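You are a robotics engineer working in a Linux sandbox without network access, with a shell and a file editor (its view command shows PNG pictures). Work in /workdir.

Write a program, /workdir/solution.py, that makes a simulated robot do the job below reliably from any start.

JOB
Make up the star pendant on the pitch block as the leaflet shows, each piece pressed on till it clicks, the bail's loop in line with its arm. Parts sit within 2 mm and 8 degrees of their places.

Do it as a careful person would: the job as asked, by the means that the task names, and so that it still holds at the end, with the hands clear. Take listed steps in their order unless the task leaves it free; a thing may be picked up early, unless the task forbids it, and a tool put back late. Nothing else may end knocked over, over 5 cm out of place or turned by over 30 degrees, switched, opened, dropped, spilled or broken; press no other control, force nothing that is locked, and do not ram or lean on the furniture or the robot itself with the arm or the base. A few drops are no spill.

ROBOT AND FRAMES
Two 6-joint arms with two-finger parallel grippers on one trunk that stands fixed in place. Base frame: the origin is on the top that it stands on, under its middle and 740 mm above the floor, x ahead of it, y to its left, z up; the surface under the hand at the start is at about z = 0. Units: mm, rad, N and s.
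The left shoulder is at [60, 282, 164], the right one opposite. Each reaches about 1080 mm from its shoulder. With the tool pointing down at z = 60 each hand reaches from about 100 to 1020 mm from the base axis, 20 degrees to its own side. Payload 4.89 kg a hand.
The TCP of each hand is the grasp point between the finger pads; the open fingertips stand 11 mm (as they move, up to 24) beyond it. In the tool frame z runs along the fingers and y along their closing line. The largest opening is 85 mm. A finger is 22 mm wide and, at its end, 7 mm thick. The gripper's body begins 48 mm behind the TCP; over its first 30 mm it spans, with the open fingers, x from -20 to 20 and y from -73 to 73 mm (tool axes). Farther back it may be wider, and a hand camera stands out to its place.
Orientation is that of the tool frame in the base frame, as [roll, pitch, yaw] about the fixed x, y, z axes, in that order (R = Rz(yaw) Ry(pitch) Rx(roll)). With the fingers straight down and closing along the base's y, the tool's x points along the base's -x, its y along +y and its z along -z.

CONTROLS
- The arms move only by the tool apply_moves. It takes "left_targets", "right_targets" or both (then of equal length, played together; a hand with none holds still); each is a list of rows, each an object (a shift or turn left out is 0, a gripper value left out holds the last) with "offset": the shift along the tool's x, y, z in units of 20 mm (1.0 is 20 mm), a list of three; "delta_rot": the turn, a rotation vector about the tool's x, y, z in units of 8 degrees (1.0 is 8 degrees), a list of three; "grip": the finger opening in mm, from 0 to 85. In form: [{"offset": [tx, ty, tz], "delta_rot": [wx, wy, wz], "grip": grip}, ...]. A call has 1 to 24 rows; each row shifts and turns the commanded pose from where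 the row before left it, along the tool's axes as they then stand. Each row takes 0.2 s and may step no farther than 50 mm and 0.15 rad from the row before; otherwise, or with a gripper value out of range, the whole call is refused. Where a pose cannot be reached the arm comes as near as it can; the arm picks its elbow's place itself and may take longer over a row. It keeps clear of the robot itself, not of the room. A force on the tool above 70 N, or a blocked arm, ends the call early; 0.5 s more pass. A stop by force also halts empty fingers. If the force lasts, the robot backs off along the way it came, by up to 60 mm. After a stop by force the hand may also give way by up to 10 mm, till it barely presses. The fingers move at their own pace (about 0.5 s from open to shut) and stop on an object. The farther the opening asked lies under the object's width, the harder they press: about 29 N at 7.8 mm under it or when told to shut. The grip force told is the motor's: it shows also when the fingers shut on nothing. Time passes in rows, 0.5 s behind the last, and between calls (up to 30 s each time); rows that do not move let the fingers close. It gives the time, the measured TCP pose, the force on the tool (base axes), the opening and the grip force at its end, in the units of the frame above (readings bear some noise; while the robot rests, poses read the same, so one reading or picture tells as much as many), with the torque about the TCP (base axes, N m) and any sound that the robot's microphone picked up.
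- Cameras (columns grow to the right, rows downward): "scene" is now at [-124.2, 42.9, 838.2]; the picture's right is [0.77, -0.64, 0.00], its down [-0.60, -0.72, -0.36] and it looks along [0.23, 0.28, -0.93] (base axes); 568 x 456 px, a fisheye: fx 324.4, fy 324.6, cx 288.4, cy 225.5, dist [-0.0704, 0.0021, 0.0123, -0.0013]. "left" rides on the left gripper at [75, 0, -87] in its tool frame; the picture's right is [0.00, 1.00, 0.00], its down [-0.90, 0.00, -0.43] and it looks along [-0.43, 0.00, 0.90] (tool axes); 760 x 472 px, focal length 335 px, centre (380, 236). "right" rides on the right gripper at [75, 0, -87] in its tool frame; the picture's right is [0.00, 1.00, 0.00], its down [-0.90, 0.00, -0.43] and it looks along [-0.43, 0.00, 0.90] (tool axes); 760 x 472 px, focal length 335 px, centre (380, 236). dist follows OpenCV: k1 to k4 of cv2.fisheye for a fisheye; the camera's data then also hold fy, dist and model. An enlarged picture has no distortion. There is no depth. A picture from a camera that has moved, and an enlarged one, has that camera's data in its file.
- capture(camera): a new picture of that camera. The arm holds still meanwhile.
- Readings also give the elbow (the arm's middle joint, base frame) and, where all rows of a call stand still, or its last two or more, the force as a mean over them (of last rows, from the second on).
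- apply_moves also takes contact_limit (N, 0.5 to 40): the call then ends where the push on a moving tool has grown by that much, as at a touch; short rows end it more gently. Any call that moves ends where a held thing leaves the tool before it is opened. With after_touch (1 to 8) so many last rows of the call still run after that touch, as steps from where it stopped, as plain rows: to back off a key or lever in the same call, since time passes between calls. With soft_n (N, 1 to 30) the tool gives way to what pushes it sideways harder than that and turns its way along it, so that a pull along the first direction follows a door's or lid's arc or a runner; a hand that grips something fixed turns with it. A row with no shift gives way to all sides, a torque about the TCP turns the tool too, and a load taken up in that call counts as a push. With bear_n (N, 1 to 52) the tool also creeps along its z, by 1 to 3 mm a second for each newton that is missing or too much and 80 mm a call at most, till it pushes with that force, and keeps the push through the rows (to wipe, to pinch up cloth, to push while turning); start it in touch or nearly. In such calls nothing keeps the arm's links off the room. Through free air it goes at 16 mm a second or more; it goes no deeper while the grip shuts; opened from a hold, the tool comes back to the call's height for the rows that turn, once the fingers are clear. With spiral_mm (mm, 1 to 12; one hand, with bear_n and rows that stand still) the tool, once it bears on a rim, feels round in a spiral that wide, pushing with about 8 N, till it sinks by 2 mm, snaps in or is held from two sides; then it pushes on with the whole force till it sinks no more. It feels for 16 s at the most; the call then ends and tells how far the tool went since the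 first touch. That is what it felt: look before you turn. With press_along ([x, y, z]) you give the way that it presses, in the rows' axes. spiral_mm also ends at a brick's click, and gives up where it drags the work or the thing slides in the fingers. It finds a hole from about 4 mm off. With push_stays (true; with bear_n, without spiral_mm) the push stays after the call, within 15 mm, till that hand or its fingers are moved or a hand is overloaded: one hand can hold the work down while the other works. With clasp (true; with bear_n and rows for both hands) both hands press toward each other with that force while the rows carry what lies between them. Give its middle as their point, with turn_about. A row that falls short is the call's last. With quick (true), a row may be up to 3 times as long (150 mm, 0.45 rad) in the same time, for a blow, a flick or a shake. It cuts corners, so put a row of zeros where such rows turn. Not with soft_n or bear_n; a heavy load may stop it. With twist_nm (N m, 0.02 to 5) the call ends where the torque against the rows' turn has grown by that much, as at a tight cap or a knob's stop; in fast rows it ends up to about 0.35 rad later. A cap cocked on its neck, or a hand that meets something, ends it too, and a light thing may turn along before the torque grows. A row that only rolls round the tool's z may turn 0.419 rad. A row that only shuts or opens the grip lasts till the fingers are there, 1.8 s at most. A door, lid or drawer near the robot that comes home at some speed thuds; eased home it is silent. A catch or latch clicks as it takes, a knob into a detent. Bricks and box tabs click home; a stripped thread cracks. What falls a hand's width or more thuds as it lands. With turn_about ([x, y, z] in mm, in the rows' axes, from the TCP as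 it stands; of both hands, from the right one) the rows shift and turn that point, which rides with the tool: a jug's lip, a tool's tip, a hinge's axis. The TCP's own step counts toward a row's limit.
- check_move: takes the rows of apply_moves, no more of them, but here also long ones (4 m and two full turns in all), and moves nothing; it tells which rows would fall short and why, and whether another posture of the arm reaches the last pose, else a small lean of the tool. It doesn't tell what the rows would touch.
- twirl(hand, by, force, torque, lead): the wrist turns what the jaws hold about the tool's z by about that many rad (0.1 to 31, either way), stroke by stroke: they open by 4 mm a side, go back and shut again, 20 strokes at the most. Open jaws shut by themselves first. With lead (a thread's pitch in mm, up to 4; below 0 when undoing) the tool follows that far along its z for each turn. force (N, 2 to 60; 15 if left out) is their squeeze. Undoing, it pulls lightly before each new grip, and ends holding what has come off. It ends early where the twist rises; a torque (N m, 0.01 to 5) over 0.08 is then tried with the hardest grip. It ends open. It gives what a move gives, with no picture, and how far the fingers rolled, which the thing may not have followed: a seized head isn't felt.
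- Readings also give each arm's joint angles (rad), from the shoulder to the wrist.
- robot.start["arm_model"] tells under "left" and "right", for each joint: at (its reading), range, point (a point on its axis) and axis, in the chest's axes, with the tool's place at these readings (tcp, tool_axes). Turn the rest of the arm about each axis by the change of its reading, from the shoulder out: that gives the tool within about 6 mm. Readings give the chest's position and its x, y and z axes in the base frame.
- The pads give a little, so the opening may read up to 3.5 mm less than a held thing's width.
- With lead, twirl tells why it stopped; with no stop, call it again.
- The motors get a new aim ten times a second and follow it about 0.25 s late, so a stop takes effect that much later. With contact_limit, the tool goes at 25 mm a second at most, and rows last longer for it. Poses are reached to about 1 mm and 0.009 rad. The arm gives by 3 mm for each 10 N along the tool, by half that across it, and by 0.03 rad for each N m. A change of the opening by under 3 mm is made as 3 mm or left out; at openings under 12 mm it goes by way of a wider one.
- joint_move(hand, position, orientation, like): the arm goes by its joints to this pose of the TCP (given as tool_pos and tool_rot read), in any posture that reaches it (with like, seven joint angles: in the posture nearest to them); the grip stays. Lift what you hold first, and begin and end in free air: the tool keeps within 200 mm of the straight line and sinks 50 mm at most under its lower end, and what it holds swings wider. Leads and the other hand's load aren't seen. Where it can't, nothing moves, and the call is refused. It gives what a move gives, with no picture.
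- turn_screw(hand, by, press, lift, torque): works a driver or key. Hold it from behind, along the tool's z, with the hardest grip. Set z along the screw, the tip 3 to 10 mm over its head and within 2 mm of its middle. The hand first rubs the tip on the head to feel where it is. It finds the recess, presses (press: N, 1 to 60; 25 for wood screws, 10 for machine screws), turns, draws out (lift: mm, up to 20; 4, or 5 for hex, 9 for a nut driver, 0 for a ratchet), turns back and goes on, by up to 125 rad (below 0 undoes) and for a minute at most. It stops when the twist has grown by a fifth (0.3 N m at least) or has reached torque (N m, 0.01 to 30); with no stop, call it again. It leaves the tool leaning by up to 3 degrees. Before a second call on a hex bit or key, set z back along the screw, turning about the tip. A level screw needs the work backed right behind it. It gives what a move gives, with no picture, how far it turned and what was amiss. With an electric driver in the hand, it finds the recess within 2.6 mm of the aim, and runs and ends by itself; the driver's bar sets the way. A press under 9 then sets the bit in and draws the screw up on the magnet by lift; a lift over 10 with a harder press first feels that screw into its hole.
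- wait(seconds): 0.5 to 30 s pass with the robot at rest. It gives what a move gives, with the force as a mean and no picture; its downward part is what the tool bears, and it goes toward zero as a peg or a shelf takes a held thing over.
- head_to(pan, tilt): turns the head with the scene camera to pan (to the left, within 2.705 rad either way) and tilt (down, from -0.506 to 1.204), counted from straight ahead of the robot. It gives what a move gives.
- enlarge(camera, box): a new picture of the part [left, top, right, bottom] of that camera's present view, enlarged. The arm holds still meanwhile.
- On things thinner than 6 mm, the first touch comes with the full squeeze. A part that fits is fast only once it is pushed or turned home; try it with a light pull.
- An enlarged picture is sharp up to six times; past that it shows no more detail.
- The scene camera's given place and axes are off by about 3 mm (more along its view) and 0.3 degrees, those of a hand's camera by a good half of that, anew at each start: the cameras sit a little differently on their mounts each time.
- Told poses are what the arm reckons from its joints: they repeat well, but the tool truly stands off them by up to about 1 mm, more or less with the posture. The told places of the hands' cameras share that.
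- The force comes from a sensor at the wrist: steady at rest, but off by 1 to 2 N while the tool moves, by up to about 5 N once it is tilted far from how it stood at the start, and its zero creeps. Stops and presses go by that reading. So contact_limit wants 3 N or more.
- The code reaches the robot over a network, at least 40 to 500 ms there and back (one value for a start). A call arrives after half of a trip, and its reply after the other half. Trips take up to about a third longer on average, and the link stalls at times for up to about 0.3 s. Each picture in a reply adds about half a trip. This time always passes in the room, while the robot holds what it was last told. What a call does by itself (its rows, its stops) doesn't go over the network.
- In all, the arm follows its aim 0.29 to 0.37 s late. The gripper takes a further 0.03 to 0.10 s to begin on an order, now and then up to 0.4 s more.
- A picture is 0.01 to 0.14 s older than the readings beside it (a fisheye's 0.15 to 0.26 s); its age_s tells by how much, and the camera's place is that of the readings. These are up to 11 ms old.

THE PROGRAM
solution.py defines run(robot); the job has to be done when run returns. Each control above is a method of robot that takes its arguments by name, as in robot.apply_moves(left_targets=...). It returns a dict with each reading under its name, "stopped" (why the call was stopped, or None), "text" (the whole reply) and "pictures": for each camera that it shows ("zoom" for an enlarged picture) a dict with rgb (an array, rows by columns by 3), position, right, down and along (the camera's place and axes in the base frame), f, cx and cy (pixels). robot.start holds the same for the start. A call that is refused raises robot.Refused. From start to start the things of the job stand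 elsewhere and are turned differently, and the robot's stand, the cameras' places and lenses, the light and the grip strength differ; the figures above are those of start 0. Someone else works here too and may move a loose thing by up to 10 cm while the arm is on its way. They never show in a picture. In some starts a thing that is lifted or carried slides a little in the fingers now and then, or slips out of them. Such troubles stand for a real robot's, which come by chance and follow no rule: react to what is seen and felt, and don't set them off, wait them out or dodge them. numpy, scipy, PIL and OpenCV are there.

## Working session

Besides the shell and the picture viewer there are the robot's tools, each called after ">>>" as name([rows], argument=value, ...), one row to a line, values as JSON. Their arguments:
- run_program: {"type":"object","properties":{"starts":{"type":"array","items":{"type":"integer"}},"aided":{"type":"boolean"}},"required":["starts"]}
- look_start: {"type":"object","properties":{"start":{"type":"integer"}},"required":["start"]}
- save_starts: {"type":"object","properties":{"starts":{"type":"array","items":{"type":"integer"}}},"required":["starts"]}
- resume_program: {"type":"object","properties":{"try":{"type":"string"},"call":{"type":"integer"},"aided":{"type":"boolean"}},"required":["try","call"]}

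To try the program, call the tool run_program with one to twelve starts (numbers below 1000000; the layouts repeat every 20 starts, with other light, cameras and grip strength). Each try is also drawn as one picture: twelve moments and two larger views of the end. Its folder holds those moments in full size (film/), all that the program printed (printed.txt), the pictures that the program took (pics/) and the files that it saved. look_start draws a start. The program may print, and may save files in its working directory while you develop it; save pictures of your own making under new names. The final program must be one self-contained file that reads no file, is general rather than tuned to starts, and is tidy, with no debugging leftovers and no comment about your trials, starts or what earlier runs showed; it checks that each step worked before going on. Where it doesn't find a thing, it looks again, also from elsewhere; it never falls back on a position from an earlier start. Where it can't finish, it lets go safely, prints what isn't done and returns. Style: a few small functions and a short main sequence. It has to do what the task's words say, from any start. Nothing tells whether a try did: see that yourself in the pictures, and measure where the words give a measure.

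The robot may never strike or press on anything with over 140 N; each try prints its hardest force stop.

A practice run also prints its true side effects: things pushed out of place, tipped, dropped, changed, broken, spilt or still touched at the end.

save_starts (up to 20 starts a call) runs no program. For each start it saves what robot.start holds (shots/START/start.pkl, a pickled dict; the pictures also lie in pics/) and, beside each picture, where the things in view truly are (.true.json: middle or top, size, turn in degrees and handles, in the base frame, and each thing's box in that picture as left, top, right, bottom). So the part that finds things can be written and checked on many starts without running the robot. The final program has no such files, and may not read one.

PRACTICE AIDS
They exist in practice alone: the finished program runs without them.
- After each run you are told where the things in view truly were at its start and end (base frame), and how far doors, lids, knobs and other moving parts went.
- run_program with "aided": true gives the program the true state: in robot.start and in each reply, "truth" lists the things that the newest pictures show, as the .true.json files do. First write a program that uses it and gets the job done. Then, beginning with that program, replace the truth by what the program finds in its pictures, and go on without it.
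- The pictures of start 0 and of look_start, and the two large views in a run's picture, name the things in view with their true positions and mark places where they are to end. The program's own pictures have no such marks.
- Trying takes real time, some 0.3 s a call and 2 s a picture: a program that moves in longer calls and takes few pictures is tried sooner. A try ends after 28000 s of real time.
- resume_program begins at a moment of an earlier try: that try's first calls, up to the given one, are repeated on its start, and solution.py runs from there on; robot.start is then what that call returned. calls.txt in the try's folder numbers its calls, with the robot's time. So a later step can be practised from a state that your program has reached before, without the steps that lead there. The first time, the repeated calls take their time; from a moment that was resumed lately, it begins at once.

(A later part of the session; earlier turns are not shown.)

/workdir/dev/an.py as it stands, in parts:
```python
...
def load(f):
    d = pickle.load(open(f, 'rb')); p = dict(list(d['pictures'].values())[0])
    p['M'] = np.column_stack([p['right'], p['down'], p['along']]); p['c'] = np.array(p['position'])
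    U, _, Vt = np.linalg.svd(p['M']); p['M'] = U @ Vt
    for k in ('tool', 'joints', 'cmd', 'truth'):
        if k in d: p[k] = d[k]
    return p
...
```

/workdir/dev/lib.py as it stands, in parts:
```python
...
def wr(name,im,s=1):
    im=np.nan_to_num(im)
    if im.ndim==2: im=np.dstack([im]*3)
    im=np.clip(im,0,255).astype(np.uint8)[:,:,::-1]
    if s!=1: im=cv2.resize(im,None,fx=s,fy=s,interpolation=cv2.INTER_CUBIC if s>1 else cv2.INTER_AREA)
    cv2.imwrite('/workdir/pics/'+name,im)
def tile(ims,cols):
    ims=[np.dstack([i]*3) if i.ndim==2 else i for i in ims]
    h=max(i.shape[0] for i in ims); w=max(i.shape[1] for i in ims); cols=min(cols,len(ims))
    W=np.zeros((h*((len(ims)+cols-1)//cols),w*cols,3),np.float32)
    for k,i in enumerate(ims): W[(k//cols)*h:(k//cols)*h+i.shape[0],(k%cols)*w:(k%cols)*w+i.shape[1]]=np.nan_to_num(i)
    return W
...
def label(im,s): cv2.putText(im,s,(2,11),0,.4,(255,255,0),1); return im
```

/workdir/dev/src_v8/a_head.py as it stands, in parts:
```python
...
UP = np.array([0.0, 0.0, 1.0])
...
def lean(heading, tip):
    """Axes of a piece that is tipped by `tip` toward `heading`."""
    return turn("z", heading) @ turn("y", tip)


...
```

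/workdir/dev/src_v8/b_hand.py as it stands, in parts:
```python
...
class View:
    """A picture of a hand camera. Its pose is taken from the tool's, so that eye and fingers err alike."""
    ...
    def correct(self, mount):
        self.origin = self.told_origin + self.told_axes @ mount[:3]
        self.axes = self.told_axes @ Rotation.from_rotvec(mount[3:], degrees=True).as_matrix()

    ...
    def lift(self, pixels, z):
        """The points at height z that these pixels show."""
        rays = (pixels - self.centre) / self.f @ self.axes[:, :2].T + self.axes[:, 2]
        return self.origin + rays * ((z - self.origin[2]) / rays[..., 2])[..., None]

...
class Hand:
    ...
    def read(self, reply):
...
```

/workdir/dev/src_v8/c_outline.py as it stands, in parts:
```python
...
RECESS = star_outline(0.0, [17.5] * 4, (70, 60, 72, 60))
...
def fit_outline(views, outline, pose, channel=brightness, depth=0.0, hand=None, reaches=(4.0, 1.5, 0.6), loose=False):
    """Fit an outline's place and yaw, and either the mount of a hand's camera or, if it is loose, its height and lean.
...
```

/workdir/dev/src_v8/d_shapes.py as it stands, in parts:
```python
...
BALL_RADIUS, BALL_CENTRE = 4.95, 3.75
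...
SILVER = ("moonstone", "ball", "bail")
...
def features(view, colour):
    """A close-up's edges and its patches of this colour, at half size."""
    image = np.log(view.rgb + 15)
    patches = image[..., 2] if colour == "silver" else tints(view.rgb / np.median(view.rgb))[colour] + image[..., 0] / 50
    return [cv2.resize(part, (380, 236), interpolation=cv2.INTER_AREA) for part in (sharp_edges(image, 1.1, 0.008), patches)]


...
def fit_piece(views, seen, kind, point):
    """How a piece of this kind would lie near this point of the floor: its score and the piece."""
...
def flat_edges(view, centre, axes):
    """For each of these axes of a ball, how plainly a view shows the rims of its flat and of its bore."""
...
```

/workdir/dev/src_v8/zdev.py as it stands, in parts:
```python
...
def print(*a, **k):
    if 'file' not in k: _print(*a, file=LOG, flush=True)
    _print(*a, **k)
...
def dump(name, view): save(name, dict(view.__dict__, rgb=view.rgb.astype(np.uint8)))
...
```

>>> run_program(starts=[500,501,502,503,504,505,506,507,508,509,510,511])

```text
start 500: the program ran to its end; ended at 1349 s after 932 calls; force stops 0; side effects: none; picture: runs/045_start500/film.png
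truly, at the start (base frame, mm): pitch block middle [312.0, 142.0, 12.0], turned -87.0 degrees; big silver star middle [303.0, 343.0, 17.0], turned -91.0 degrees; leaflet middle [535.0, 171.0, 133.0], turned -89.0 degrees
truly, at the end (base frame, mm): pitch block middle [312.0, 142.0, 12.0], turned -87.0 degrees; big silver star middle [313.0, 142.0, 26.0], turned -87.0 degrees; amethyst middle [314.0, 142.0, 32.0], turned 48.0 degrees; garnet setting middle [289.0, 140.0, 30.0], turned 33.0 degrees; garnet setting middle [339.0, 143.0, 30.0], turned 87.0 degrees; turquoise setting middle [315.0, 117.0, 30.0], turned 32.0 degrees; turquoise setting middle [312.0, 167.0, 30.0], turned -49.0 degrees; moonstone setting middle [273.0, 139.0, 30.0], turned -165.0 degrees; drilled silver ball middle [258.0, 139.0, 28.0], turned -134.0 degrees; drilled silver ball middle [311.0, 183.0, 28.0], turned -152.0 degrees; drilled silver ball middle [316.0, 101.0, 28.0], turned -114.0 degrees; drilled silver ball middle [355.0, 144.0, 28.0], turned -62.0 degrees; bail middle [369.0, 145.0, 34.0], turned -87.0 degrees; stone tray middle [303.0, -75.0, 7.0], turned -90.0 degrees; leaflet middle [535.0, 171.0, 133.0], turned -89.0 degrees
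The pendant is made up.

start 501: the program ran to its end; ended at 1287 s after 763 calls; force stops 1, the hardest at 70 N; side effects: none; picture: runs/045_start501/film.png
truly, at the start (base frame, mm): pitch block middle [303.0, 115.0, 12.0], turned -83.0 degrees; big silver star middle [299.0, 307.0, 17.0], turned -90.0 degrees; amethyst middle [362.0, -21.0, 15.0], turned -33.0 degrees; leaflet middle [543.0, 162.0, 133.0], turned -78.0 degrees; plate tray middle [300.0, 307.0, 7.0], turned -90.0 degrees
truly, at the end (base frame, mm): pitch block middle [304.0, 115.0, 12.0], turned -83.0 degrees; big silver star middle [305.0, 115.0, 26.0], turned -83.0 degrees; amethyst middle [306.0, 115.0, 32.0], turned 147.0 degrees; garnet setting middle [331.0, 118.0, 30.0], turned 75.0 degrees; garnet setting middle [281.0, 112.0, 30.0], turned -76.0 degrees; turquoise setting middle [309.0, 90.0, 30.0], turned 27.0 degrees; turquoise setting middle [303.0, 140.0, 30.0], turned -16.0 degrees; moonstone setting middle [265.0, 110.0, 30.0], turned 116.0 degrees; drilled silver ball middle [347.0, 120.0, 28.0], turned 113.0 degrees; drilled silver ball middle [250.0, 109.0, 28.0], turned 132.0 degrees; drilled silver ball middle [301.0, 156.0, 28.0], turned 74.0 degrees; drilled silver ball middle [311.0, 74.0, 28.0], turned 164.0 degrees; bail middle [361.0, 122.0, 34.0], turned -83.0 degrees; stone tray middle [303.0, -75.0, 7.0], turned -90.0 degrees; leaflet middle [543.0, 162.0, 133.0], turned -78.0 degrees
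The pendant is made up.

start 502: the program ran to its end; ended at 1084 s after 780 calls; force stops 0; side effects: none; picture: runs/045_start502/film.png
truly, at the start (base frame, mm): pitch block middle [318.0, 119.0, 12.0], turned -94.0 degrees; big silver star middle [314.0, 310.0, 17.0], turned -71.0 degrees; leaflet middle [544.0, 101.0, 133.0], turned -93.0 degrees; stone tray middle [303.0, -95.0, 7.0], turned -78.0 degrees; plate tray middle [315.0, 310.0, 7.0], turned -71.0 degrees
truly, at the end (base frame, mm): pitch block middle [318.0, 119.0, 12.0], turned -94.0 degrees; big silver star middle [319.0, 119.0, 26.0], turned -94.0 degrees; amethyst middle [320.0, 119.0, 32.0], turned 166.0 degrees; garnet setting middle [345.0, 117.0, 30.0], turned -132.0 degrees; garnet setting middle [295.0, 121.0, 30.0], turned 37.0 degrees; turquoise setting middle [321.0, 144.0, 30.0], turned 172.0 degrees; turquoise setting middle [318.0, 94.0, 30.0], turned -140.0 degrees; moonstone setting middle [279.0, 122.0, 30.0], turned 112.0 degrees; drilled silver ball middle [317.0, 78.0, 28.0], turned 127.0 degrees; drilled silver ball middle [361.0, 116.0, 28.0], turned 74.0 degrees; drilled silver ball middle [322.0, 160.0, 28.0], turned 2.0 degrees; drilled silver ball middle [264.0, 123.0, 28.0], turned -89.0 degrees; bail middle [375.0, 115.0, 34.0], turned -94.0 degrees; stone tray middle [303.0, -95.0, 7.0], turned -78.0 degrees
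The pendant is made up.

start 503: the program ran to its end; ended at 1400 s after 814 calls; force stops 0; side effects: none; picture: runs/045_start503/film.png
truly, at the start (base frame, mm): pitch block middle [298.0, 38.0, 12.0], turned -95.0 degrees; big silver star middle [307.0, 196.0, 17.0], turned -90.0 degrees; leaflet middle [538.0, 89.0, 133.0], turned -81.0 degrees; plate tray middle [308.0, 196.0, 7.0], turned -90.0 degrees
truly, at the end (base frame, mm): pitch block middle [300.0, 37.0, 12.0], turned -95.0 degrees; big silver star middle [301.0, 37.0, 26.0], turned -95.0 degrees; amethyst middle [302.0, 37.0, 32.0], turned -68.0 degrees; garnet setting middle [327.0, 34.0, 30.0], turned 11.0 degrees; garnet setting middle [277.0, 39.0, 30.0], turned 62.0 degrees; turquoise setting middle [300.0, 12.0, 30.0], turned -118.0 degrees; turquoise setting middle [304.0, 61.0, 30.0], turned -79.0 degrees; moonstone setting middle [261.0, 40.0, 30.0], turned 98.0 degrees; drilled silver ball middle [306.0, 77.0, 28.0], turned -27.0 degrees; drilled silver ball middle [343.0, 33.0, 28.0], turned -163.0 degrees; drilled silver ball middle [298.0, -4.0, 28.0], turned 153.0 degrees; drilled silver ball middle [246.0, 42.0, 28.0], turned 104.0 degrees; bail middle [357.0, 31.0, 34.0], turned -95.0 degrees; stone tray middle [303.0, -175.0, 7.0], turned -90.0 degrees
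Trying again: the garnet did not click
Trying again: stopped in row 11 (right hand): the held thing left the tool; the commanded pose is now the measured one
The pendant is made up.

start 504: the program ran to its end; ended at 1565 s after 870 calls; force stops 0; side effects: none; picture: runs/045_start504/film.png
truly, at the start (base frame, mm): pitch block middle [323.0, 144.0, 12.0], turned -91.0 degrees; big silver star middle [293.0, 354.0, 17.0], turned -106.0 degrees; drilled silver ball middle [386.0, -164.0, 4.0], turned -117.0 degrees; leaflet middle [548.0, 199.0, 133.0], turned -96.0 degrees; plate tray middle [294.0, 354.0, 7.0], turned -106.0 degrees
truly, at the end (base frame, mm): pitch block middle [323.0, 144.0, 12.0], turned -91.0 degrees; big silver star middle [324.0, 144.0, 26.0], turned -90.0 degrees; amethyst middle [325.0, 144.0, 32.0], turned 69.0 degrees; garnet setting middle [350.0, 144.0, 30.0], turned 21.0 degrees; garnet setting middle [300.0, 145.0, 30.0], turned 128.0 degrees; turquoise setting middle [325.0, 119.0, 30.0], turned -71.0 degrees; turquoise setting middle [325.0, 169.0, 30.0], turned 161.0 degrees; moonstone setting middle [284.0, 145.0, 30.0], turned 50.0 degrees; drilled silver ball middle [325.0, 185.0, 28.0], turned 23.0 degrees; drilled silver ball middle [325.0, 103.0, 28.0], turned 101.0 degrees; drilled silver ball middle [269.0, 145.0, 28.0], turned 66.0 degrees; drilled silver ball middle [366.0, 144.0, 28.0], turned 115.0 degrees; bail middle [381.0, 144.0, 34.0], turned -90.0 degrees; stone tray middle [303.0, -75.0, 7.0], turned -90.0 degrees; leaflet middle [548.0, 199.0, 133.0], turned -96.0 degrees
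The pendant is made up.

start 505: the program ran to its end; ended at 1241 s after 852 calls; force stops 0; side effects: none; picture: runs/045_start505/film.png
truly, at the start (base frame, mm): pitch block middle [199.0, 135.0, 12.0], turned -93.0 degrees; big silver star middle [208.0, 320.0, 17.0], turned -89.0 degrees; amethyst middle [158.0, -139.0, 15.0], turned -75.0 degrees; leaflet middle [433.0, 84.0, 133.0], turned -83.0 degrees; plate tray middle [209.0, 320.0, 7.0], turned -89.0 degrees; stone tray middle [203.0, -75.0, 7.0], turned -90.0 degrees
truly, at the end (base frame, mm): pitch block middle [200.0, 136.0, 12.0], turned -93.0 degrees; big silver star middle [201.0, 136.0, 26.0], turned -93.0 degrees; amethyst middle [202.0, 136.0, 32.0], turned -83.0 degrees; garnet setting middle [227.0, 135.0, 30.0], turned -159.0 degrees; garnet setting middle [177.0, 137.0, 30.0], turned 104.0 degrees; turquoise setting middle [201.0, 111.0, 30.0], turned -74.0 degrees; turquoise setting middle [203.0, 161.0, 30.0], turned 128.0 degrees; moonstone setting middle [161.0, 137.0, 30.0], turned 136.0 degrees; drilled silver ball middle [200.0, 95.0, 28.0], turned 110.0 degrees; drilled silver ball middle [243.0, 134.0, 28.0], turned 108.0 degrees; drilled silver ball middle [203.0, 177.0, 28.0], turned 158.0 degrees; drilled silver ball middle [146.0, 138.0, 28.0], turned 124.0 degrees; bail middle [257.0, 133.0, 34.0], turned -93.0 degrees; stone tray middle [203.0, -75.0, 7.0], turned -90.0 degrees; leaflet middle [433.0, 84.0, 133.0], turned -83.0 degrees
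Trying again: the ball did not go into its place
The pendant is made up.

start 506: the program ran to its end; ended at 1080 s after 733 calls; force stops 0; side effects: none; picture: runs/045_start506/film.png
truly, at the start (base frame, mm): pitch block middle [303.0, 110.0, 12.0], turned -94.0 degrees; big silver star middle [337.0, 357.0, 17.0], turned -81.0 degrees; turquoise setting middle [392.0, -6.0, 6.0], turned -123.0 degrees; drilled silver ball middle [386.0, -176.0, 4.0], turned -58.0 degrees; leaflet middle [549.0, 153.0, 133.0], turned -89.0 degrees; plate tray middle [338.0, 357.0, 7.0], turned -81.0 degrees
truly, at the end (base frame, mm): pitch block middle [303.0, 110.0, 12.0], turned -94.0 degrees; big silver star middle [304.0, 110.0, 26.0], turned -94.0 degrees; amethyst middle [305.0, 110.0, 32.0], turned 142.0 degrees; garnet setting middle [330.0, 108.0, 30.0], turned -29.0 degrees; garnet setting middle [280.0, 111.0, 30.0], turned 49.0 degrees; turquoise setting middle [303.0, 85.0, 30.0], turned 136.0 degrees; turquoise setting middle [307.0, 135.0, 30.0], turned -75.0 degrees; moonstone setting middle [264.0, 113.0, 30.0], turned 119.0 degrees; drilled silver ball middle [308.0, 150.0, 28.0], turned 135.0 degrees; drilled silver ball middle [346.0, 107.0, 28.0], turned -30.0 degrees; drilled silver ball middle [302.0, 69.0, 28.0], turned 64.0 degrees; drilled silver ball middle [249.0, 114.0, 28.0], turned 152.0 degrees; bail middle [360.0, 105.0, 34.0], turned -94.0 degrees; stone tray middle [303.0, -75.0, 7.0], turned -90.0 degrees; leaflet middle [549.0, 153.0, 133.0], turned -89.0 degrees
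The pendant is made up.

start 507: the program ran to its end; ended at 2194 s after 1449 calls; force stops 1, the hardest at 70 N; side effects: none; picture: runs/045_start507/film.png
truly, at the start (base frame, mm): pitch block middle [269.0, 104.0, 12.0], turned -92.0 degrees; big silver star middle [262.0, 273.0, 17.0], turned -84.0 degrees; amethyst middle [295.0, -167.0, 15.0], turned -159.0 degrees; leaflet middle [491.0, 36.0, 133.0], turned -97.0 degrees; plate tray middle [263.0, 273.0, 7.0], turned -84.0 degrees
truly, at the end (base frame, mm): pitch block middle [267.0, 103.0, 12.0], turned -92.0 degrees; big silver star middle [268.0, 103.0, 26.0], turned -92.0 degrees; amethyst middle [269.0, 103.0, 32.0], turned 178.0 degrees; garnet setting middle [294.0, 102.0, 30.0], turned -179.0 degrees; garnet setting middle [244.0, 104.0, 30.0], turned -41.0 degrees; turquoise setting middle [268.0, 78.0, 30.0], turned 140.0 degrees; turquoise setting middle [270.0, 128.0, 30.0], turned -48.0 degrees; moonstone setting middle [228.0, 104.0, 30.0], turned 137.0 degrees; drilled silver ball middle [268.0, 62.0, 28.0], turned -43.0 degrees; drilled silver ball middle [310.0, 102.0, 28.0], turned 173.0 degrees; drilled silver ball middle [270.0, 158.0, 27.0], turned 146.0 degrees; drilled silver ball middle [276.0, 137.0, 28.0], turned -174.0 degrees; plate tray middle [263.0, 273.0, 7.0], turned -84.0 degrees; leaflet middle [491.0, 36.0, 133.0], turned -97.0 degrees; stone tray middle [253.0, -125.0, 7.0], turned -90.0 degrees
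Trying again: the ball did not go into its place
Trying again: the ball did not click
Trying again: the ball did not go into its place
Trying again: the ball did not go into its place
Trying again: the ball did not go into its place
Trying again: the ball did not go into its place
Trying again: the ball did not go into its place
Trying again: the ball did not go into its place
Trying again: the ball did not go into its place
Trying again: the ball did not go into its place
Trying again: the ball did not go into its place
Trying again: the ball did not go into its place
Trying again: the ball did not go into its place
Trying again: the ball did not go into its place
Trying again: the ball did not go into its place
Trying again: the ball did not go into its place
Trying again: the ball did not go into its place
Trying again: the ball did not go into its place
Trying again: the ball did not go into its place
Stopped: the ball could not be fitted
Not fitted: ball, ball, bail

start 508: the program ran to its end; ended at 1054 s after 762 calls; force stops 0; side effects: none; picture: runs/045_start508/film.png
truly, at the start (base frame, mm): pitch block middle [304.0, 142.0, 12.0], turned -101.0 degrees; big silver star middle [329.0, 326.0, 17.0], turned -94.0 degrees; drilled silver ball middle [429.0, -54.0, 4.0], turned -19.0 degrees; leaflet middle [546.0, 26.0, 133.0], turned -86.0 degrees; plate tray middle [330.0, 326.0, 7.0], turned -94.0 degrees
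truly, at the end (base frame, mm): pitch block middle [304.0, 142.0, 12.0], turned -101.0 degrees; big silver star middle [305.0, 142.0, 26.0], turned -101.0 degrees; amethyst middle [306.0, 141.0, 32.0], turned 153.0 degrees; garnet setting middle [331.0, 137.0, 30.0], turned 153.0 degrees; garnet setting middle [282.0, 146.0, 30.0], turned 42.0 degrees; turquoise setting middle [302.0, 117.0, 30.0], turned -10.0 degrees; turquoise setting middle [311.0, 166.0, 30.0], turned 98.0 degrees; moonstone setting middle [266.0, 149.0, 30.0], turned 118.0 degrees; drilled silver ball middle [347.0, 134.0, 28.0], turned -45.0 degrees; drilled silver ball middle [299.0, 101.0, 28.0], turned 127.0 degrees; drilled silver ball middle [251.0, 152.0, 28.0], turned 137.0 degrees; drilled silver ball middle [314.0, 182.0, 28.0], turned -177.0 degrees; bail middle [361.0, 131.0, 34.0], turned -100.0 degrees; stone tray middle [303.0, -75.0, 7.0], turned -90.0 degrees; leaflet middle [546.0, 26.0, 133.0], turned -86.0 degrees
Trying again: the fingers met something above the turquoise
The pendant is made up.

start 509: the program ran to its end; ended at 1024 s after 708 calls; force stops 0; side effects: none; picture: runs/045_start509/film.png
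truly, at the start (base frame, mm): pitch block middle [303.0, 151.0, 12.0], turned -93.0 degrees; big silver star middle [298.0, 344.0, 17.0], turned -113.0 degrees; drilled silver ball middle [387.0, -17.0, 4.0], turned -117.0 degrees; drilled silver ball middle [353.0, -41.0, 10.0], turned -128.0 degrees; leaflet middle [534.0, 56.0, 133.0], turned -94.0 degrees; plate tray middle [298.0, 344.0, 7.0], turned -113.0 degrees
truly, at the end (base frame, mm): pitch block middle [303.0, 151.0, 12.0], turned -93.0 degrees; big silver star middle [304.0, 151.0, 26.0], turned -93.0 degrees; amethyst middle [305.0, 151.0, 32.0], turned -18.0 degrees; garnet setting middle [330.0, 150.0, 30.0], turned -161.0 degrees; garnet setting middle [280.0, 152.0, 30.0], turned -138.0 degrees; turquoise setting middle [306.0, 176.0, 30.0], turned -76.0 degrees; turquoise setting middle [304.0, 126.0, 30.0], turned 86.0 degrees; moonstone setting middle [264.0, 153.0, 30.0], turned 98.0 degrees; drilled silver ball middle [303.0, 110.0, 28.0], turned 61.0 degrees; drilled silver ball middle [249.0, 154.0, 28.0], turned 61.0 degrees; drilled silver ball middle [307.0, 192.0, 28.0], turned 85.0 degrees; drilled silver ball middle [346.0, 149.0, 28.0], turned -130.0 degrees; bail middle [360.0, 148.0, 34.0], turned -93.0 degrees; stone tray middle [303.0, -74.0, 7.0], turned -90.0 degrees
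The pendant is made up.

start 510: the program ran to its end; ended at 1407 s after 1006 calls; force stops 0; side effects: none; picture: runs/045_start510/film.png
truly, at the start (base frame, mm): pitch block middle [307.0, 139.0, 12.0], turned -81.0 degrees; big silver star middle [293.0, 342.0, 17.0], turned -106.0 degrees; amethyst middle [259.0, -92.0, 15.0], turned -60.0 degrees; drilled silver ball middle [383.0, -142.0, 4.0], turned -137.0 degrees; leaflet middle [544.0, 83.0, 133.0], turned -98.0 degrees; plate tray middle [294.0, 342.0, 7.0], turned -106.0 degrees
truly, at the end (base frame, mm): pitch block middle [307.0, 138.0, 12.0], turned -81.0 degrees; big silver star middle [308.0, 139.0, 26.0], turned -81.0 degrees; amethyst middle [309.0, 139.0, 32.0], turned -98.0 degrees; garnet setting middle [284.0, 135.0, 30.0], turned 48.0 degrees; garnet setting middle [333.0, 143.0, 30.0], turned -119.0 degrees; turquoise setting middle [313.0, 114.0, 30.0], turned -33.0 degrees; turquoise setting middle [305.0, 164.0, 30.0], turned -43.0 degrees; moonstone setting middle [268.0, 132.0, 30.0], turned 161.0 degrees; drilled silver ball middle [349.0, 145.0, 28.0], turned -146.0 degrees; drilled silver ball middle [302.0, 179.0, 28.0], turned -38.0 degrees; drilled silver ball middle [315.0, 98.0, 28.0], turned 124.0 degrees; drilled silver ball middle [253.0, 130.0, 28.0], turned -100.0 degrees; bail middle [363.0, 148.0, 34.0], turned -81.0 degrees; stone tray middle [303.0, -75.0, 7.0], turned -90.0 degrees
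The pendant is made up.

start 511: the program ran to its end; ended at 1085 s after 652 calls; force stops 0; side effects: none; picture: runs/045_start511/film.png
truly, at the start (base frame, mm): pitch block middle [317.0, 149.0, 12.0], turned -89.0 degrees; big silver star middle [311.0, 305.0, 17.0], turned -87.0 degrees; amethyst middle [361.0, -138.0, 15.0], turned 159.0 degrees; drilled silver ball middle [385.0, -14.0, 4.0], turned -99.0 degrees; leaflet middle [533.0, 156.0, 133.0], turned -95.0 degrees; plate tray middle [312.0, 305.0, 7.0], turned -87.0 degrees; stone tray middle [303.0, -75.0, 7.0], turned -90.0 degrees
truly, at the end (base frame, mm): pitch block middle [317.0, 149.0, 12.0], turned -88.0 degrees; big silver star middle [318.0, 149.0, 26.0], turned -88.0 degrees; amethyst middle [319.0, 149.0, 32.0], turned -21.0 degrees; garnet setting middle [344.0, 150.0, 30.0], turned -60.0 degrees; garnet setting middle [294.0, 148.0, 30.0], turned 162.0 degrees; turquoise setting middle [319.0, 174.0, 30.0], turned 91.0 degrees; turquoise setting middle [320.0, 124.0, 30.0], turned 163.0 degrees; moonstone setting middle [278.0, 148.0, 30.0], turned 141.0 degrees; drilled silver ball middle [360.0, 150.0, 28.0], turned -154.0 degrees; drilled silver ball middle [321.0, 108.0, 28.0], turned -25.0 degrees; drilled silver ball middle [318.0, 190.0, 28.0], turned -18.0 degrees; drilled silver ball middle [263.0, 147.0, 28.0], turned 160.0 degrees; bail middle [375.0, 150.0, 34.0], turned -88.0 degrees; stone tray middle [303.0, -75.0, 7.0], turned -90.0 degrees; leaflet middle [533.0, 156.0, 133.0], turned -95.0 degrees
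Trying again: the fingers did not get the moonstone
The pendant is made up.
```

```bash
cd /workdir/runs/045_start507; ls pics | wc -l; ls pics | tail -5; grep -n -c . calls.txt; sed -n 560,700p calls.txt | cut -c1-170 | grep -v check_move | head -120
```

```text
400
966_zoom.png
970_zoom.json
970_zoom.png
982_zoom.json
982_zoom.png
1449
562 794.7 s apply_moves
563 794.8 s enlarge
566 797.7 s apply_moves
567 797.8 s enlarge
570 802.1 s apply_moves
571 802.2 s enlarge
573 810.8 s apply_moves
574 813.6 s apply_moves
575 813.7 s enlarge
577 817.2 s apply_moves
578 817.3 s enlarge
581 820.8 s apply_moves
582 820.9 s enlarge
585 824.2 s apply_moves
586 824.3 s enlarge
589 830.0 s apply_moves
590 832.2 s apply_moves
591 832.3 s enlarge
592 837.1 s apply_moves
594 842.6 s apply_moves
595 846.9 s apply_moves
596 849.1 s apply_moves
597 853.5 s apply_moves
598 856.9 s apply_moves
599 858.6 s apply_moves
600 859.8 s apply_moves
602 864.8 s apply_moves
603 864.9 s enlarge
605 867.4 s apply_moves
606 867.5 s enlarge
608 871.0 s apply_moves
609 871.0 s enlarge
612 874.6 s apply_moves
613 874.7 s enlarge
616 876.4 s apply_moves
617 876.5 s enlarge
620 880.6 s apply_moves
621 880.7 s enlarge
624 886.1 s apply_moves
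626 890.4 s apply_moves
627 891.5 s apply_moves
628 894.7 s apply_moves
629 895.8 s apply_moves
630 896.8 s apply_moves
631 898.1 s apply_moves
632 899.8 s apply_moves
634 905.4 s apply_moves
635 908.8 s apply_moves
636 909.8 s apply_moves
637 911.3 s apply_moves
638 915.1 s apply_moves
639 916.5 s apply_moves
640 918.1 s apply_moves
641 919.2 s apply_moves
642 920.4 s apply_moves
644 926.0 s apply_moves
645 926.9 s apply_moves
646 926.9 s enlarge
649 929.8 s apply_moves
650 929.9 s enlarge
653 931.5 s apply_moves
654 931.6 s enlarge
657 935.7 s apply_moves
658 935.8 s enlarge
661 940.3 s apply_moves
663 944.3 s apply_moves
664 945.3 s apply_moves
665 948.6 s apply_moves
666 949.9 s apply_moves
667 951.5 s apply_moves
669 955.3 s apply_moves
670 955.4 s enlarge
671 957.3 s apply_moves
672 960.6 s apply_moves
673 962.3 s apply_moves
674 963.8 s apply_moves
675 970.6 s apply_moves
676 972.3 s apply_moves
677 974.0 s apply_moves
678 975.7 s apply_moves
679 977.4 s apply_moves
680 979.0 s apply_moves
681 980.5 s apply_moves
682 982.2 s apply_moves
683 983.6 s apply_moves
684 984.9 s apply_moves
686 986.0 s apply_moves
687 986.1 s enlarge
688 987.6 s apply_moves
689 992.1 s apply_moves
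690 993.7 s apply_moves
691 995.4 s apply_moves
692 997.0 s apply_moves
693 998.7 s apply_moves
694 1000.0 s apply_moves
695 1001.6 s apply_moves
696 1003.1 s apply_moves
697 1004.5 s apply_moves
698 1005.8 s apply_moves
700 1010.4 s apply_moves
```

View /workdir/runs/045_start507/film.png

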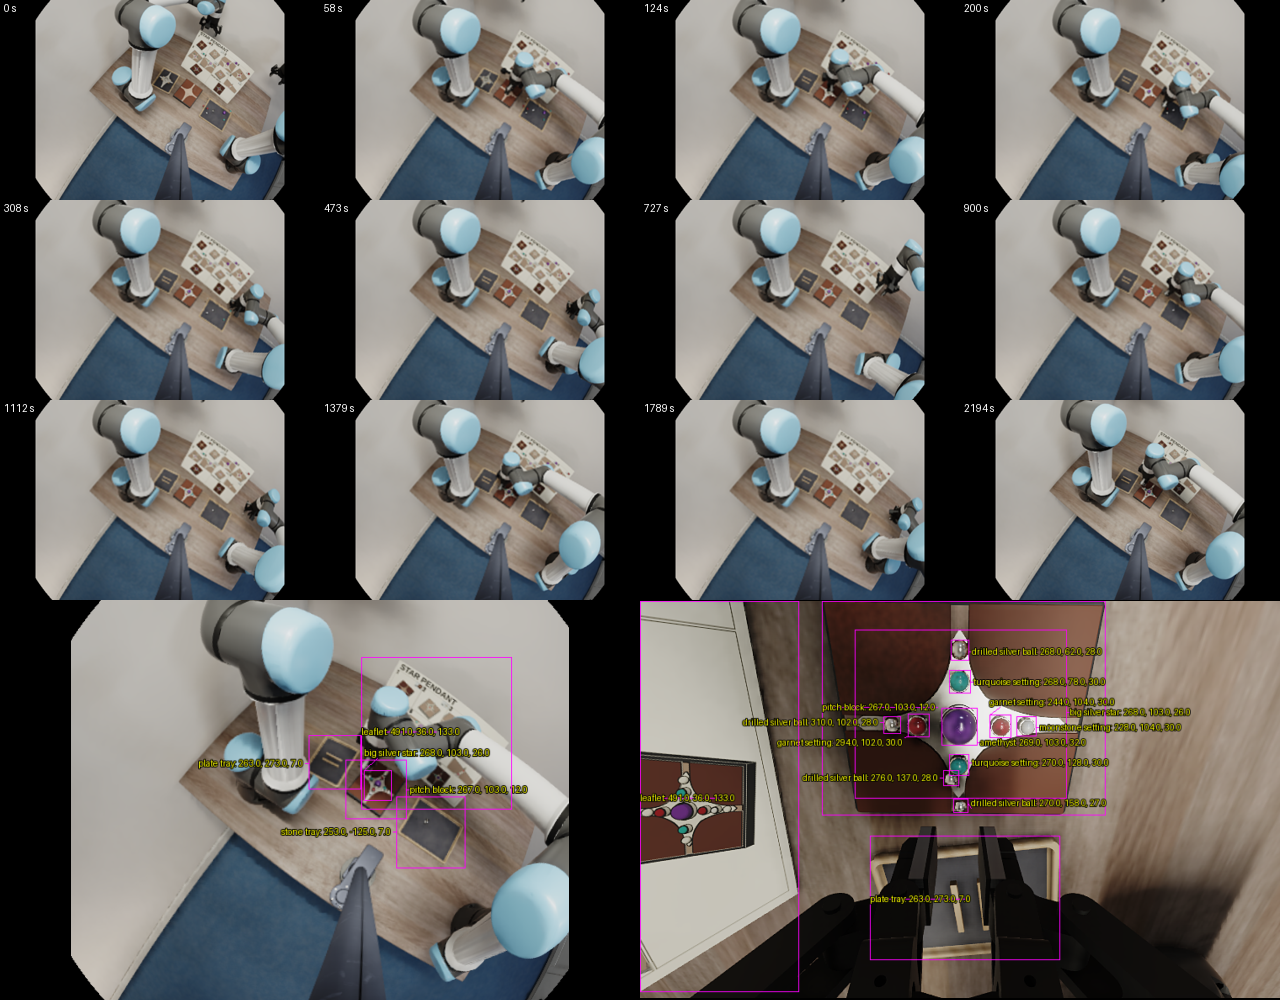

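```bash
cd /workdir/runs/045_start507; ls pics/*.png | sed 's/pics.//; s/_zoom.png//' | sort -n | tr '\n' ' ' | tail -c 600; echo; cat pics/970_zoom.json; sed -n 700,800p calls.txt | grep enlarge | tr '\n' ';'; cd /workdir/dev; cat > q4.py <<'E'
from lib import *
run=sys.argv[1]; ims=[]
for n in sys.argv[2:]:
    f=glob.glob(f'/workdir/runs/{run}/pics/{int(n):03d}_*.png')[0]
    ims.append(label(cv2.resize(cv2.imread(f)[:,:,::-1],(456,283),interpolation=cv2.INTER_AREA).copy(),n))
wr('w.png',tile(ims,4))
E
```

```text
429 451 455 459 463 476 496 500 504 508 520 524 528 532 545 559 563 567 571 575 579 584 597 610 614 618 622 627 630 634 638 643 656 659 662 666 670 674 700 704 708 712 725 742 757 761 765 769 773 776 779 783 787 791 805 824 828 833 837 849 868 872 876 880 892 913 917 921 925 937 958 962 966 970 982 1002 1006 1010 1014 1026 1047 1051 1055 1059 1072 1090 1094 1098 1102 1117 1137 1141 1145 1149 1164 1180 1184 1188 1192 1207 1224 1228 1232 1236 1248 1268 1272 1276 1280 1292 1309 1313 1317 1321 1336 1355 1359 1363 1367 1379 1397 1401 1405 1409 1421 1438 1442 1446 1450 1464 1484 1488 1492 1496 1510 
{"position": [395.9, -388.3, 165.3], "right": [-0.9813, -0.1922, -0.0004], "down": [-0.1739, 0.887, 0.4278], "along": [-0.0818, 0.4199, -0.9039], "f": 2003.6, "cx": 383.0, "cy": 173.3, "age_s": 0.1}701 1010.4 s enlarge;705 1013.4 s enlarge;709 1015.2 s enlarge;713 1020.8 s enlarge;717 1031.1 s enlarge;720 1033.7 s enlarge;723 1037.3 s enlarge;727 1040.4 s enlarge;731 1042.2 s enlarge;735 1046.6 s enlarge;748 1067.3 s enlarge;767 1107.8 s enlarge;771 1110.7 s enlarge;775 1112.5 s enlarge;779 1116.6 s enlarge;791 1135.7 s enlarge;
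```

```bash
cd /workdir/runs/045_start507; grep enlarge calls.txt | awk '{print $1}' > /tmp/en; wc -l < /tmp/en; ls pics/*_zoom.png | sed 's/pics.//; s/_zoom.png//' | sort -n > /tmp/pn; wc -l < /tmp/pn; head -3 /tmp/en /tmp/pn | tr '\n' ' '; tail -n 3 /tmp/en /tmp/pn | tr '\n' ' '; echo; tail -n 200 /tmp/en | paste -d: - /tmp/pn | tr '\n' ' ' | cut -c1-1500; ls pics | sort -n | head -5
```

```text
197
197
==> /tmp/en <== 5 11 15  ==> /tmp/pn <== 006 014 019 ==> /tmp/en <== 1422 1426 1440  ==> /tmp/pn <== 1492 1496 1510 
5:006 11:014 15:019 18:022 21:026 24:029 27:032 30:036 37:044 40:048 43:051 46:055 49:058 52:061 55:065 59:070 62:074 71:084 75:089 85:102 88:105 93:112 97:116 101:120 105:125 118:140 132:156 136:160 140:164 145:170 157:184 169:197 173:201 177:206 181:210 195:225 209:241 213:245 217:250 222:255 236:270 249:284 253:289 257:293 261:297 272:309 274:311 278:315 291:329 295:334 299:338 303:342 325:366 329:370 333:374 337:378 350:392 364:407 368:411 372:415 376:419 381:425 385:429 406:451 410:455 414:459 418:463 430:476 449:496 453:500 457:504 461:508 472:520 476:524 480:528 484:532 496:545 509:559 513:563 517:567 521:571 525:575 529:579 534:584 546:597 559:610 563:614 567:618 571:622 575:627 578:630 582:634 586:638 591:643 603:656 606:659 609:662 613:666 617:670 621:674 646:700 650:704 654:708 658:712 670:725 687:742 701:757 705:761 709:765 713:769 717:773 720:776 723:779 727:783 731:787 735:791 748:805 767:824 771:828 775:833 779:837 791:849 809:868 813:872 817:876 821:880 833:892 853:913 857:917 861:921 865:925 877:937 897:958 901:962 905:966 909:970 921:982 940:1002 944:1006 948:1010 952:1014 964:1026 984:1047 988:1051 992:1055 996:1059 1009:1072 1026:1090 1030:1094 1034:1098 1038:1102 1053:1117 1072:1137 1076:1141 1080:1145 1084:1149 1099:1164 1115:1180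 1119:1184 1123:1188 1127:1192 1141:1207 1158:1224 1162:1228 1166:1232 1170:1236 1182:1248 1201:1268 1205:1272 1209:1276 1213:1280 1225:1292 1242:1309 1246:1313 1250:1317 1254:1321 1268:1336 1287:1355 1291:1359 1295:1363 1299:13
000_left.json
000_left.png
000_right.json
000_right.png
000_scene.json
```

```bash
cd /workdir/dev; python q4.py 045_start507 597 610 614 618 638 656 659 666 704 708 712 725 742 757 761 765 769 773 776 779 783 787 791 805; echo; python - <<'E'
import re
s=open('/workdir/runs/045_start507/calls.txt').read()
print(s[:200])
E
```

```text
1 1.6 s apply_moves
2 3.1 s apply_moves
3 5.0 s apply_moves
4 8.6 s apply_moves
5 8.7 s enlarge
6 15.4 s apply_moves
7 15.5 s check_move
8 18.6 s apply_moves
9 18.7 s check_move
10 22.1 s apply_moves
```

View /workdir/pics/w.png

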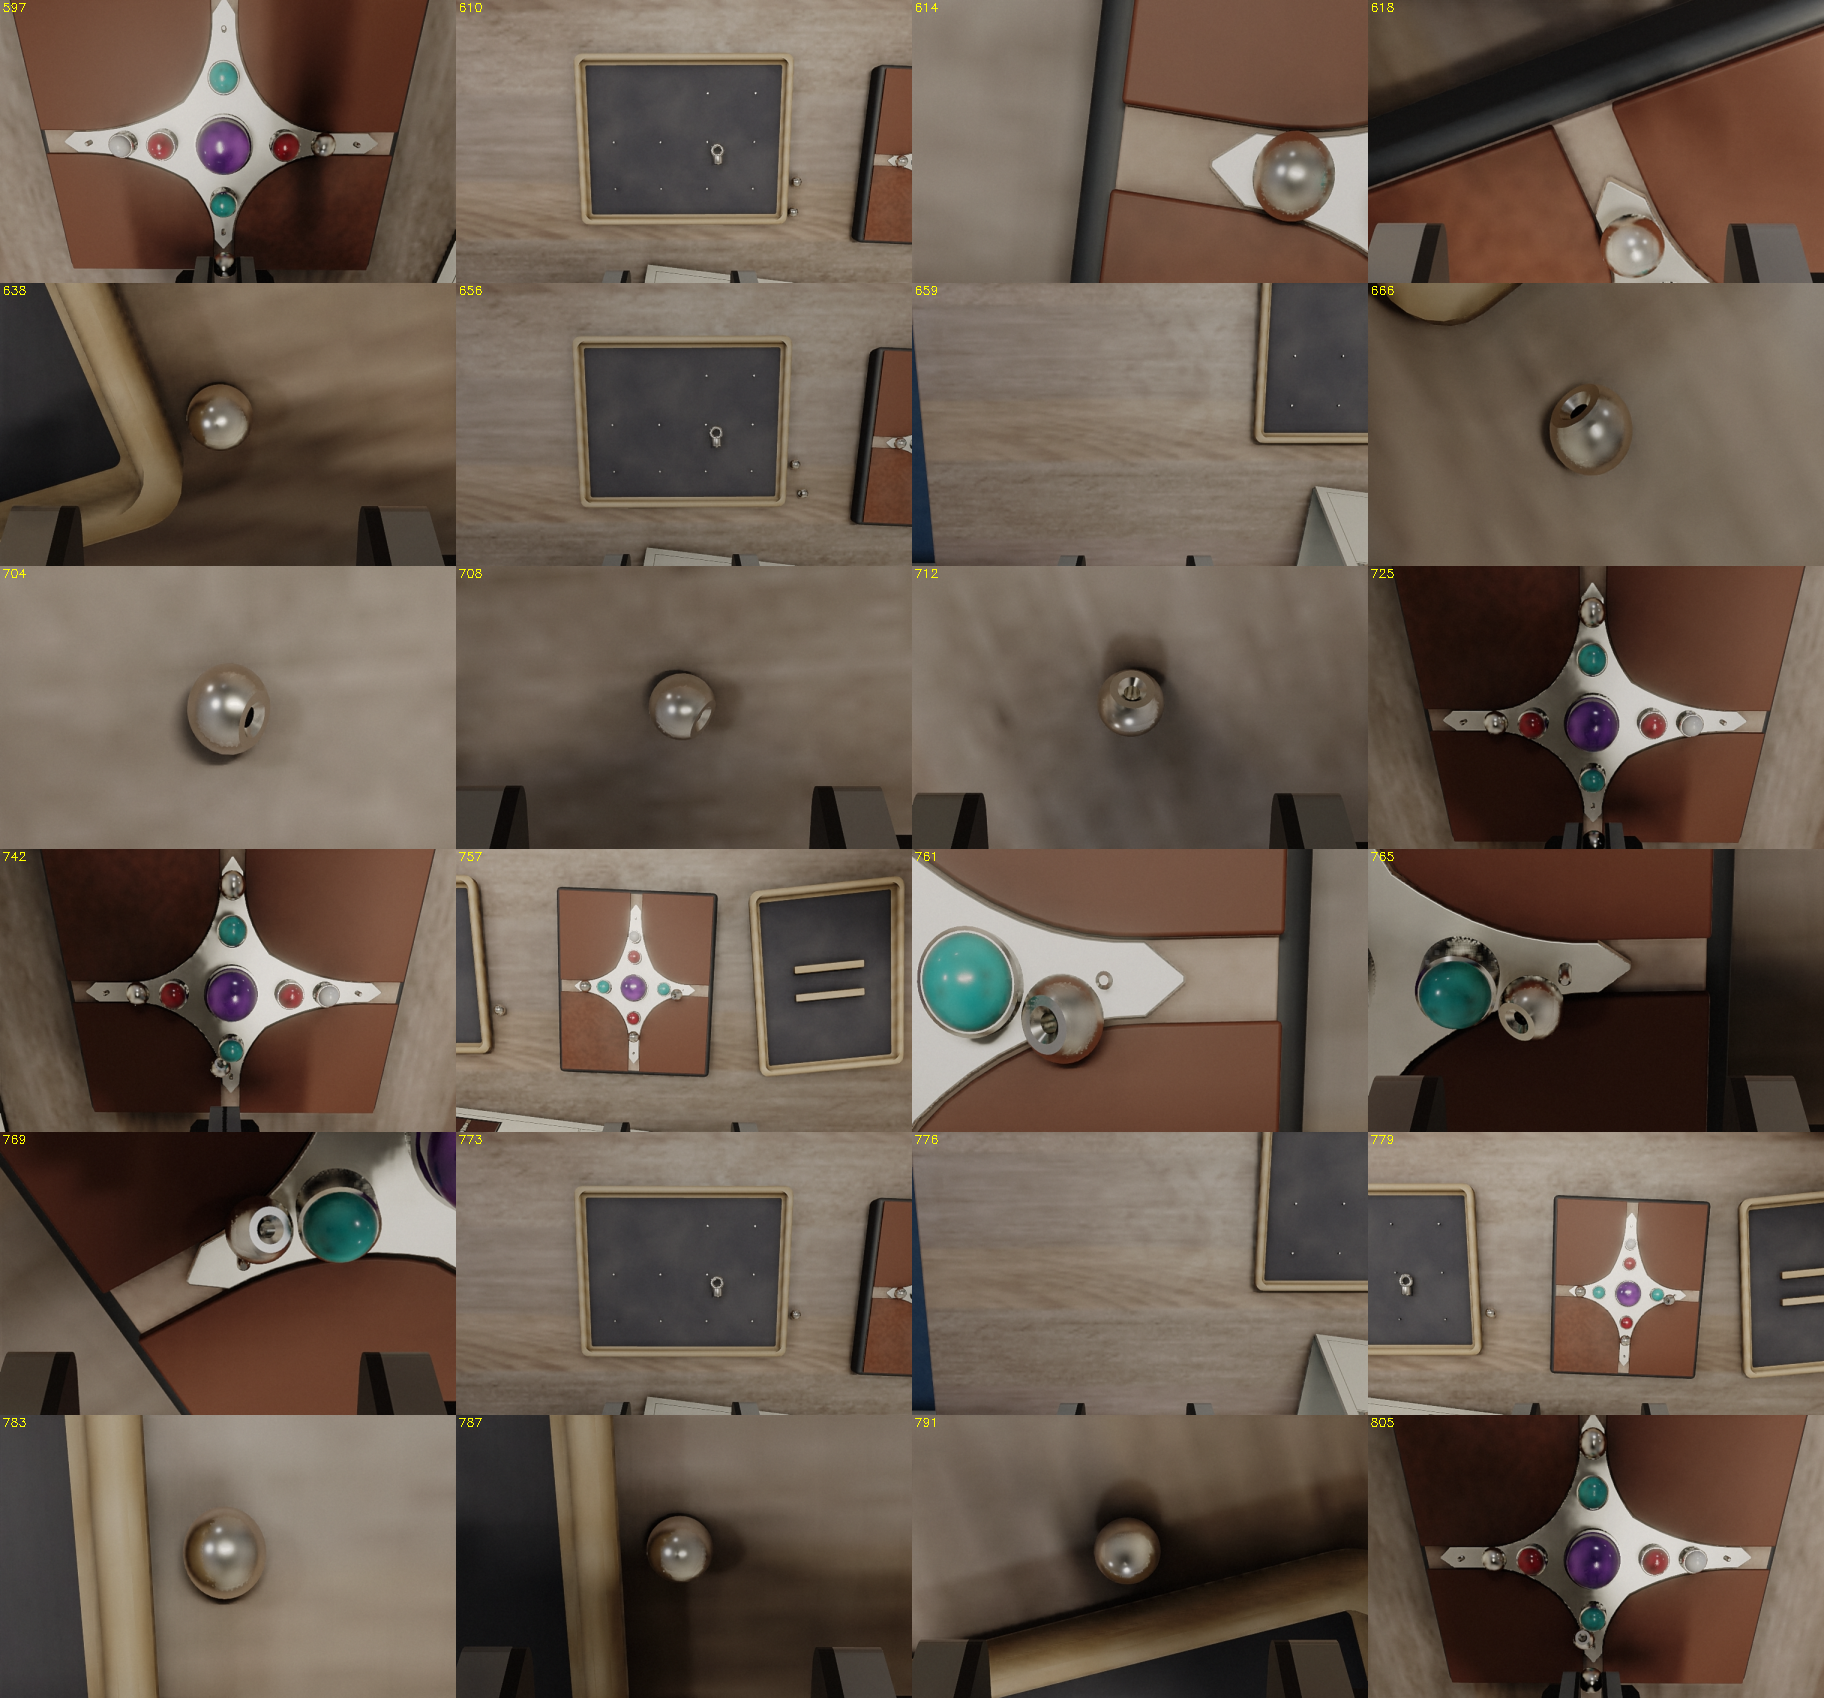

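```bash
cd /workdir/dev; cat src/c_outline.py | sed -n 1,120p | grep -n "def \|^[A-Z]" ; cat > fromrun.py <<'E'
from lib import *
import json
def pv(run,n,mount=np.zeros(6)):
    f=glob.glob(f'/workdir/runs/{run}/pics/{int(n):03d}_zoom.png')[0]; j=json.load(open(f[:-3]+'json'))
    v=View.__new__(View); v.rgb=cv2.imread(f)[:,:,::-1].astype(np.float32); v.f=j['f']; v.centre=np.array([j['cx'],j['cy']])-0.5
    v.told_axes=Rotation.from_matrix(np.array([j['right'],j['down'],j['along']]).T).as_matrix(); v.told_origin=np.array(j['position'],float); v.correct(mount); return v
def mount_of(run,ns,block):
    class H: mount=np.zeros(6)
    views=[pv(run,n) for n in ns]
    b,s=fit_outline(views,RECESS,np.array(block,float),depth=1.5,hand=H)
    return H.mount,b,s
E
cat > q5.py <<'E'
from fromrun import *
run='045_start507'
m,b,s=mount_of(run,[48,51,55,58,61,65],[270,104,23.7,-92]); print(m,b,s)
pickle.dump(m,open('m507.pk','wb'))
for ns,z in (((704,708,712),0),((761,765,769),23.7),((662,666,670),0),((674,),0)):
    vs=[pv(run,n,m) for n in ns]
    p=vs[0].lift(np.array([380,236]),z+6); p[2]=z
    seen=[features(v,'silver') for v in vs]
    print(ns,p)
    for k in SILVER:
        sc,pc=fit_piece(vs,seen,k,p); print('  ',k,round(sc,1),pc.base,pc.heading,pc.tip)
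        if k=='ball':
            leans = [(heading, tip) for tip in range(69, 180, 8) for heading in np.arange(0, 360, 4 / np.sin(np.radians(tip)))]
            axes = np.array([lean(*pair)[:, 2] for pair in leans])
            S=np.array([flat_edges(view, pc.base + UP * BALL_CENTRE, axes) for view in vs]); i=S.mean(0).argmax()
            print('      att',leans[i],S[:,i],S.max(1))
E
python q5.py
```

```text
3:def star_outline(inset, starts, ends):
17:def rectangle(half_x, half_y):
27:RECESS = star_outline(0.0, [17.5] * 4, (70, 60, 72, 60))
28:RECESS_ENDS = star_outline(0.0, (66, 52, 67, 52), (73, 62, 74, 62))
29:STAR = star_outline(0.45, [17.5] * 4, (59, 45, 61, 45))
30:PITCH = tuple(map(np.vstack, zip(RECESS, rectangle(63, 74))))
31:FELT = rectangle(85.7, 65.7)
32:LEAFLET_FOOT = tuple(part[:280] for part in rectangle(0, 210))
35:def brightness(rgb):
39:def darkness(rgb):
43:def edge_field(image):
49:def search_outline(view, outline, z, yaws, faint=0.06, around=(0, 0), least=0, most=np.inf):
69:def outline_in(view, outline, pose, depth):
76:def edges_in(view, image, points, normals, reach):
86:def fit_outline(views, outline, pose, channel=brightness, depth=0.0, hand=None, reaches=(4.0, 1.5, 0.6), loose=False):
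94:    def pose_of(x):
97:    def misses(x):
116:def fit_either_way(views, outline, pose, **options):
[ 0.65 -0.53  0.79 -0.03  0.07  0.11] [271.8  104.51  23.7  -92.66] 0.9063573883161512
(704, 708, 712) [ 380.34 -308.7     0.  ]
   moonstone 11.3 [ 380.49 -308.65   -1.85] 0 0
   ball 49.6 [ 380.39 -308.8     0.65] 0 0
      att (np.float64(246.9117722795594), 117) [-0.38  0.07  0.49] [0.   0.46 0.49]
   bail -20.3 [ 380.69 -308.75    0.65] 166.5 0
(761, 765, 769) [273.7  149.34  23.7 ]
   moonstone -13.5 [274.95 135.71  29.77] 87.0 90
   ball 1.9 [272.3  149.54  21.85] 0 0
      att (np.float64(212.80980555918964), 85) [0.18 0.   0.02] [0.23 0.1  0.25]
   bail -33.2 [272.35 149.89  21.9 ] 7.5 0
(662, 666, 670) [253.59  76.51   0.  ]
   moonstone -62.0 [266.5   82.83   6.32] 145.5 90
   ball -63.1 [262.39  85.31   0.85] 0 0
      att (np.float64(8.460965449493365), 109) [ 0.69 -0.28 -0.28] [1.29 0.   0.  ]
   bail -63.5 [262.39  85.31   0.85] 36.0 0
(674,) [317.13 -11.23   0.  ]
   moonstone 19.8 [317.43 -12.83  -0.1 ] 0 0
   ball 72.6 [316.98 -12.28  -0.75] 0 0
      att (np.float64(92.77886874587068), 125) [0.22] [0.22]
   bail 16.0 [315.88 -11.48   1.15] 49.5 0
```

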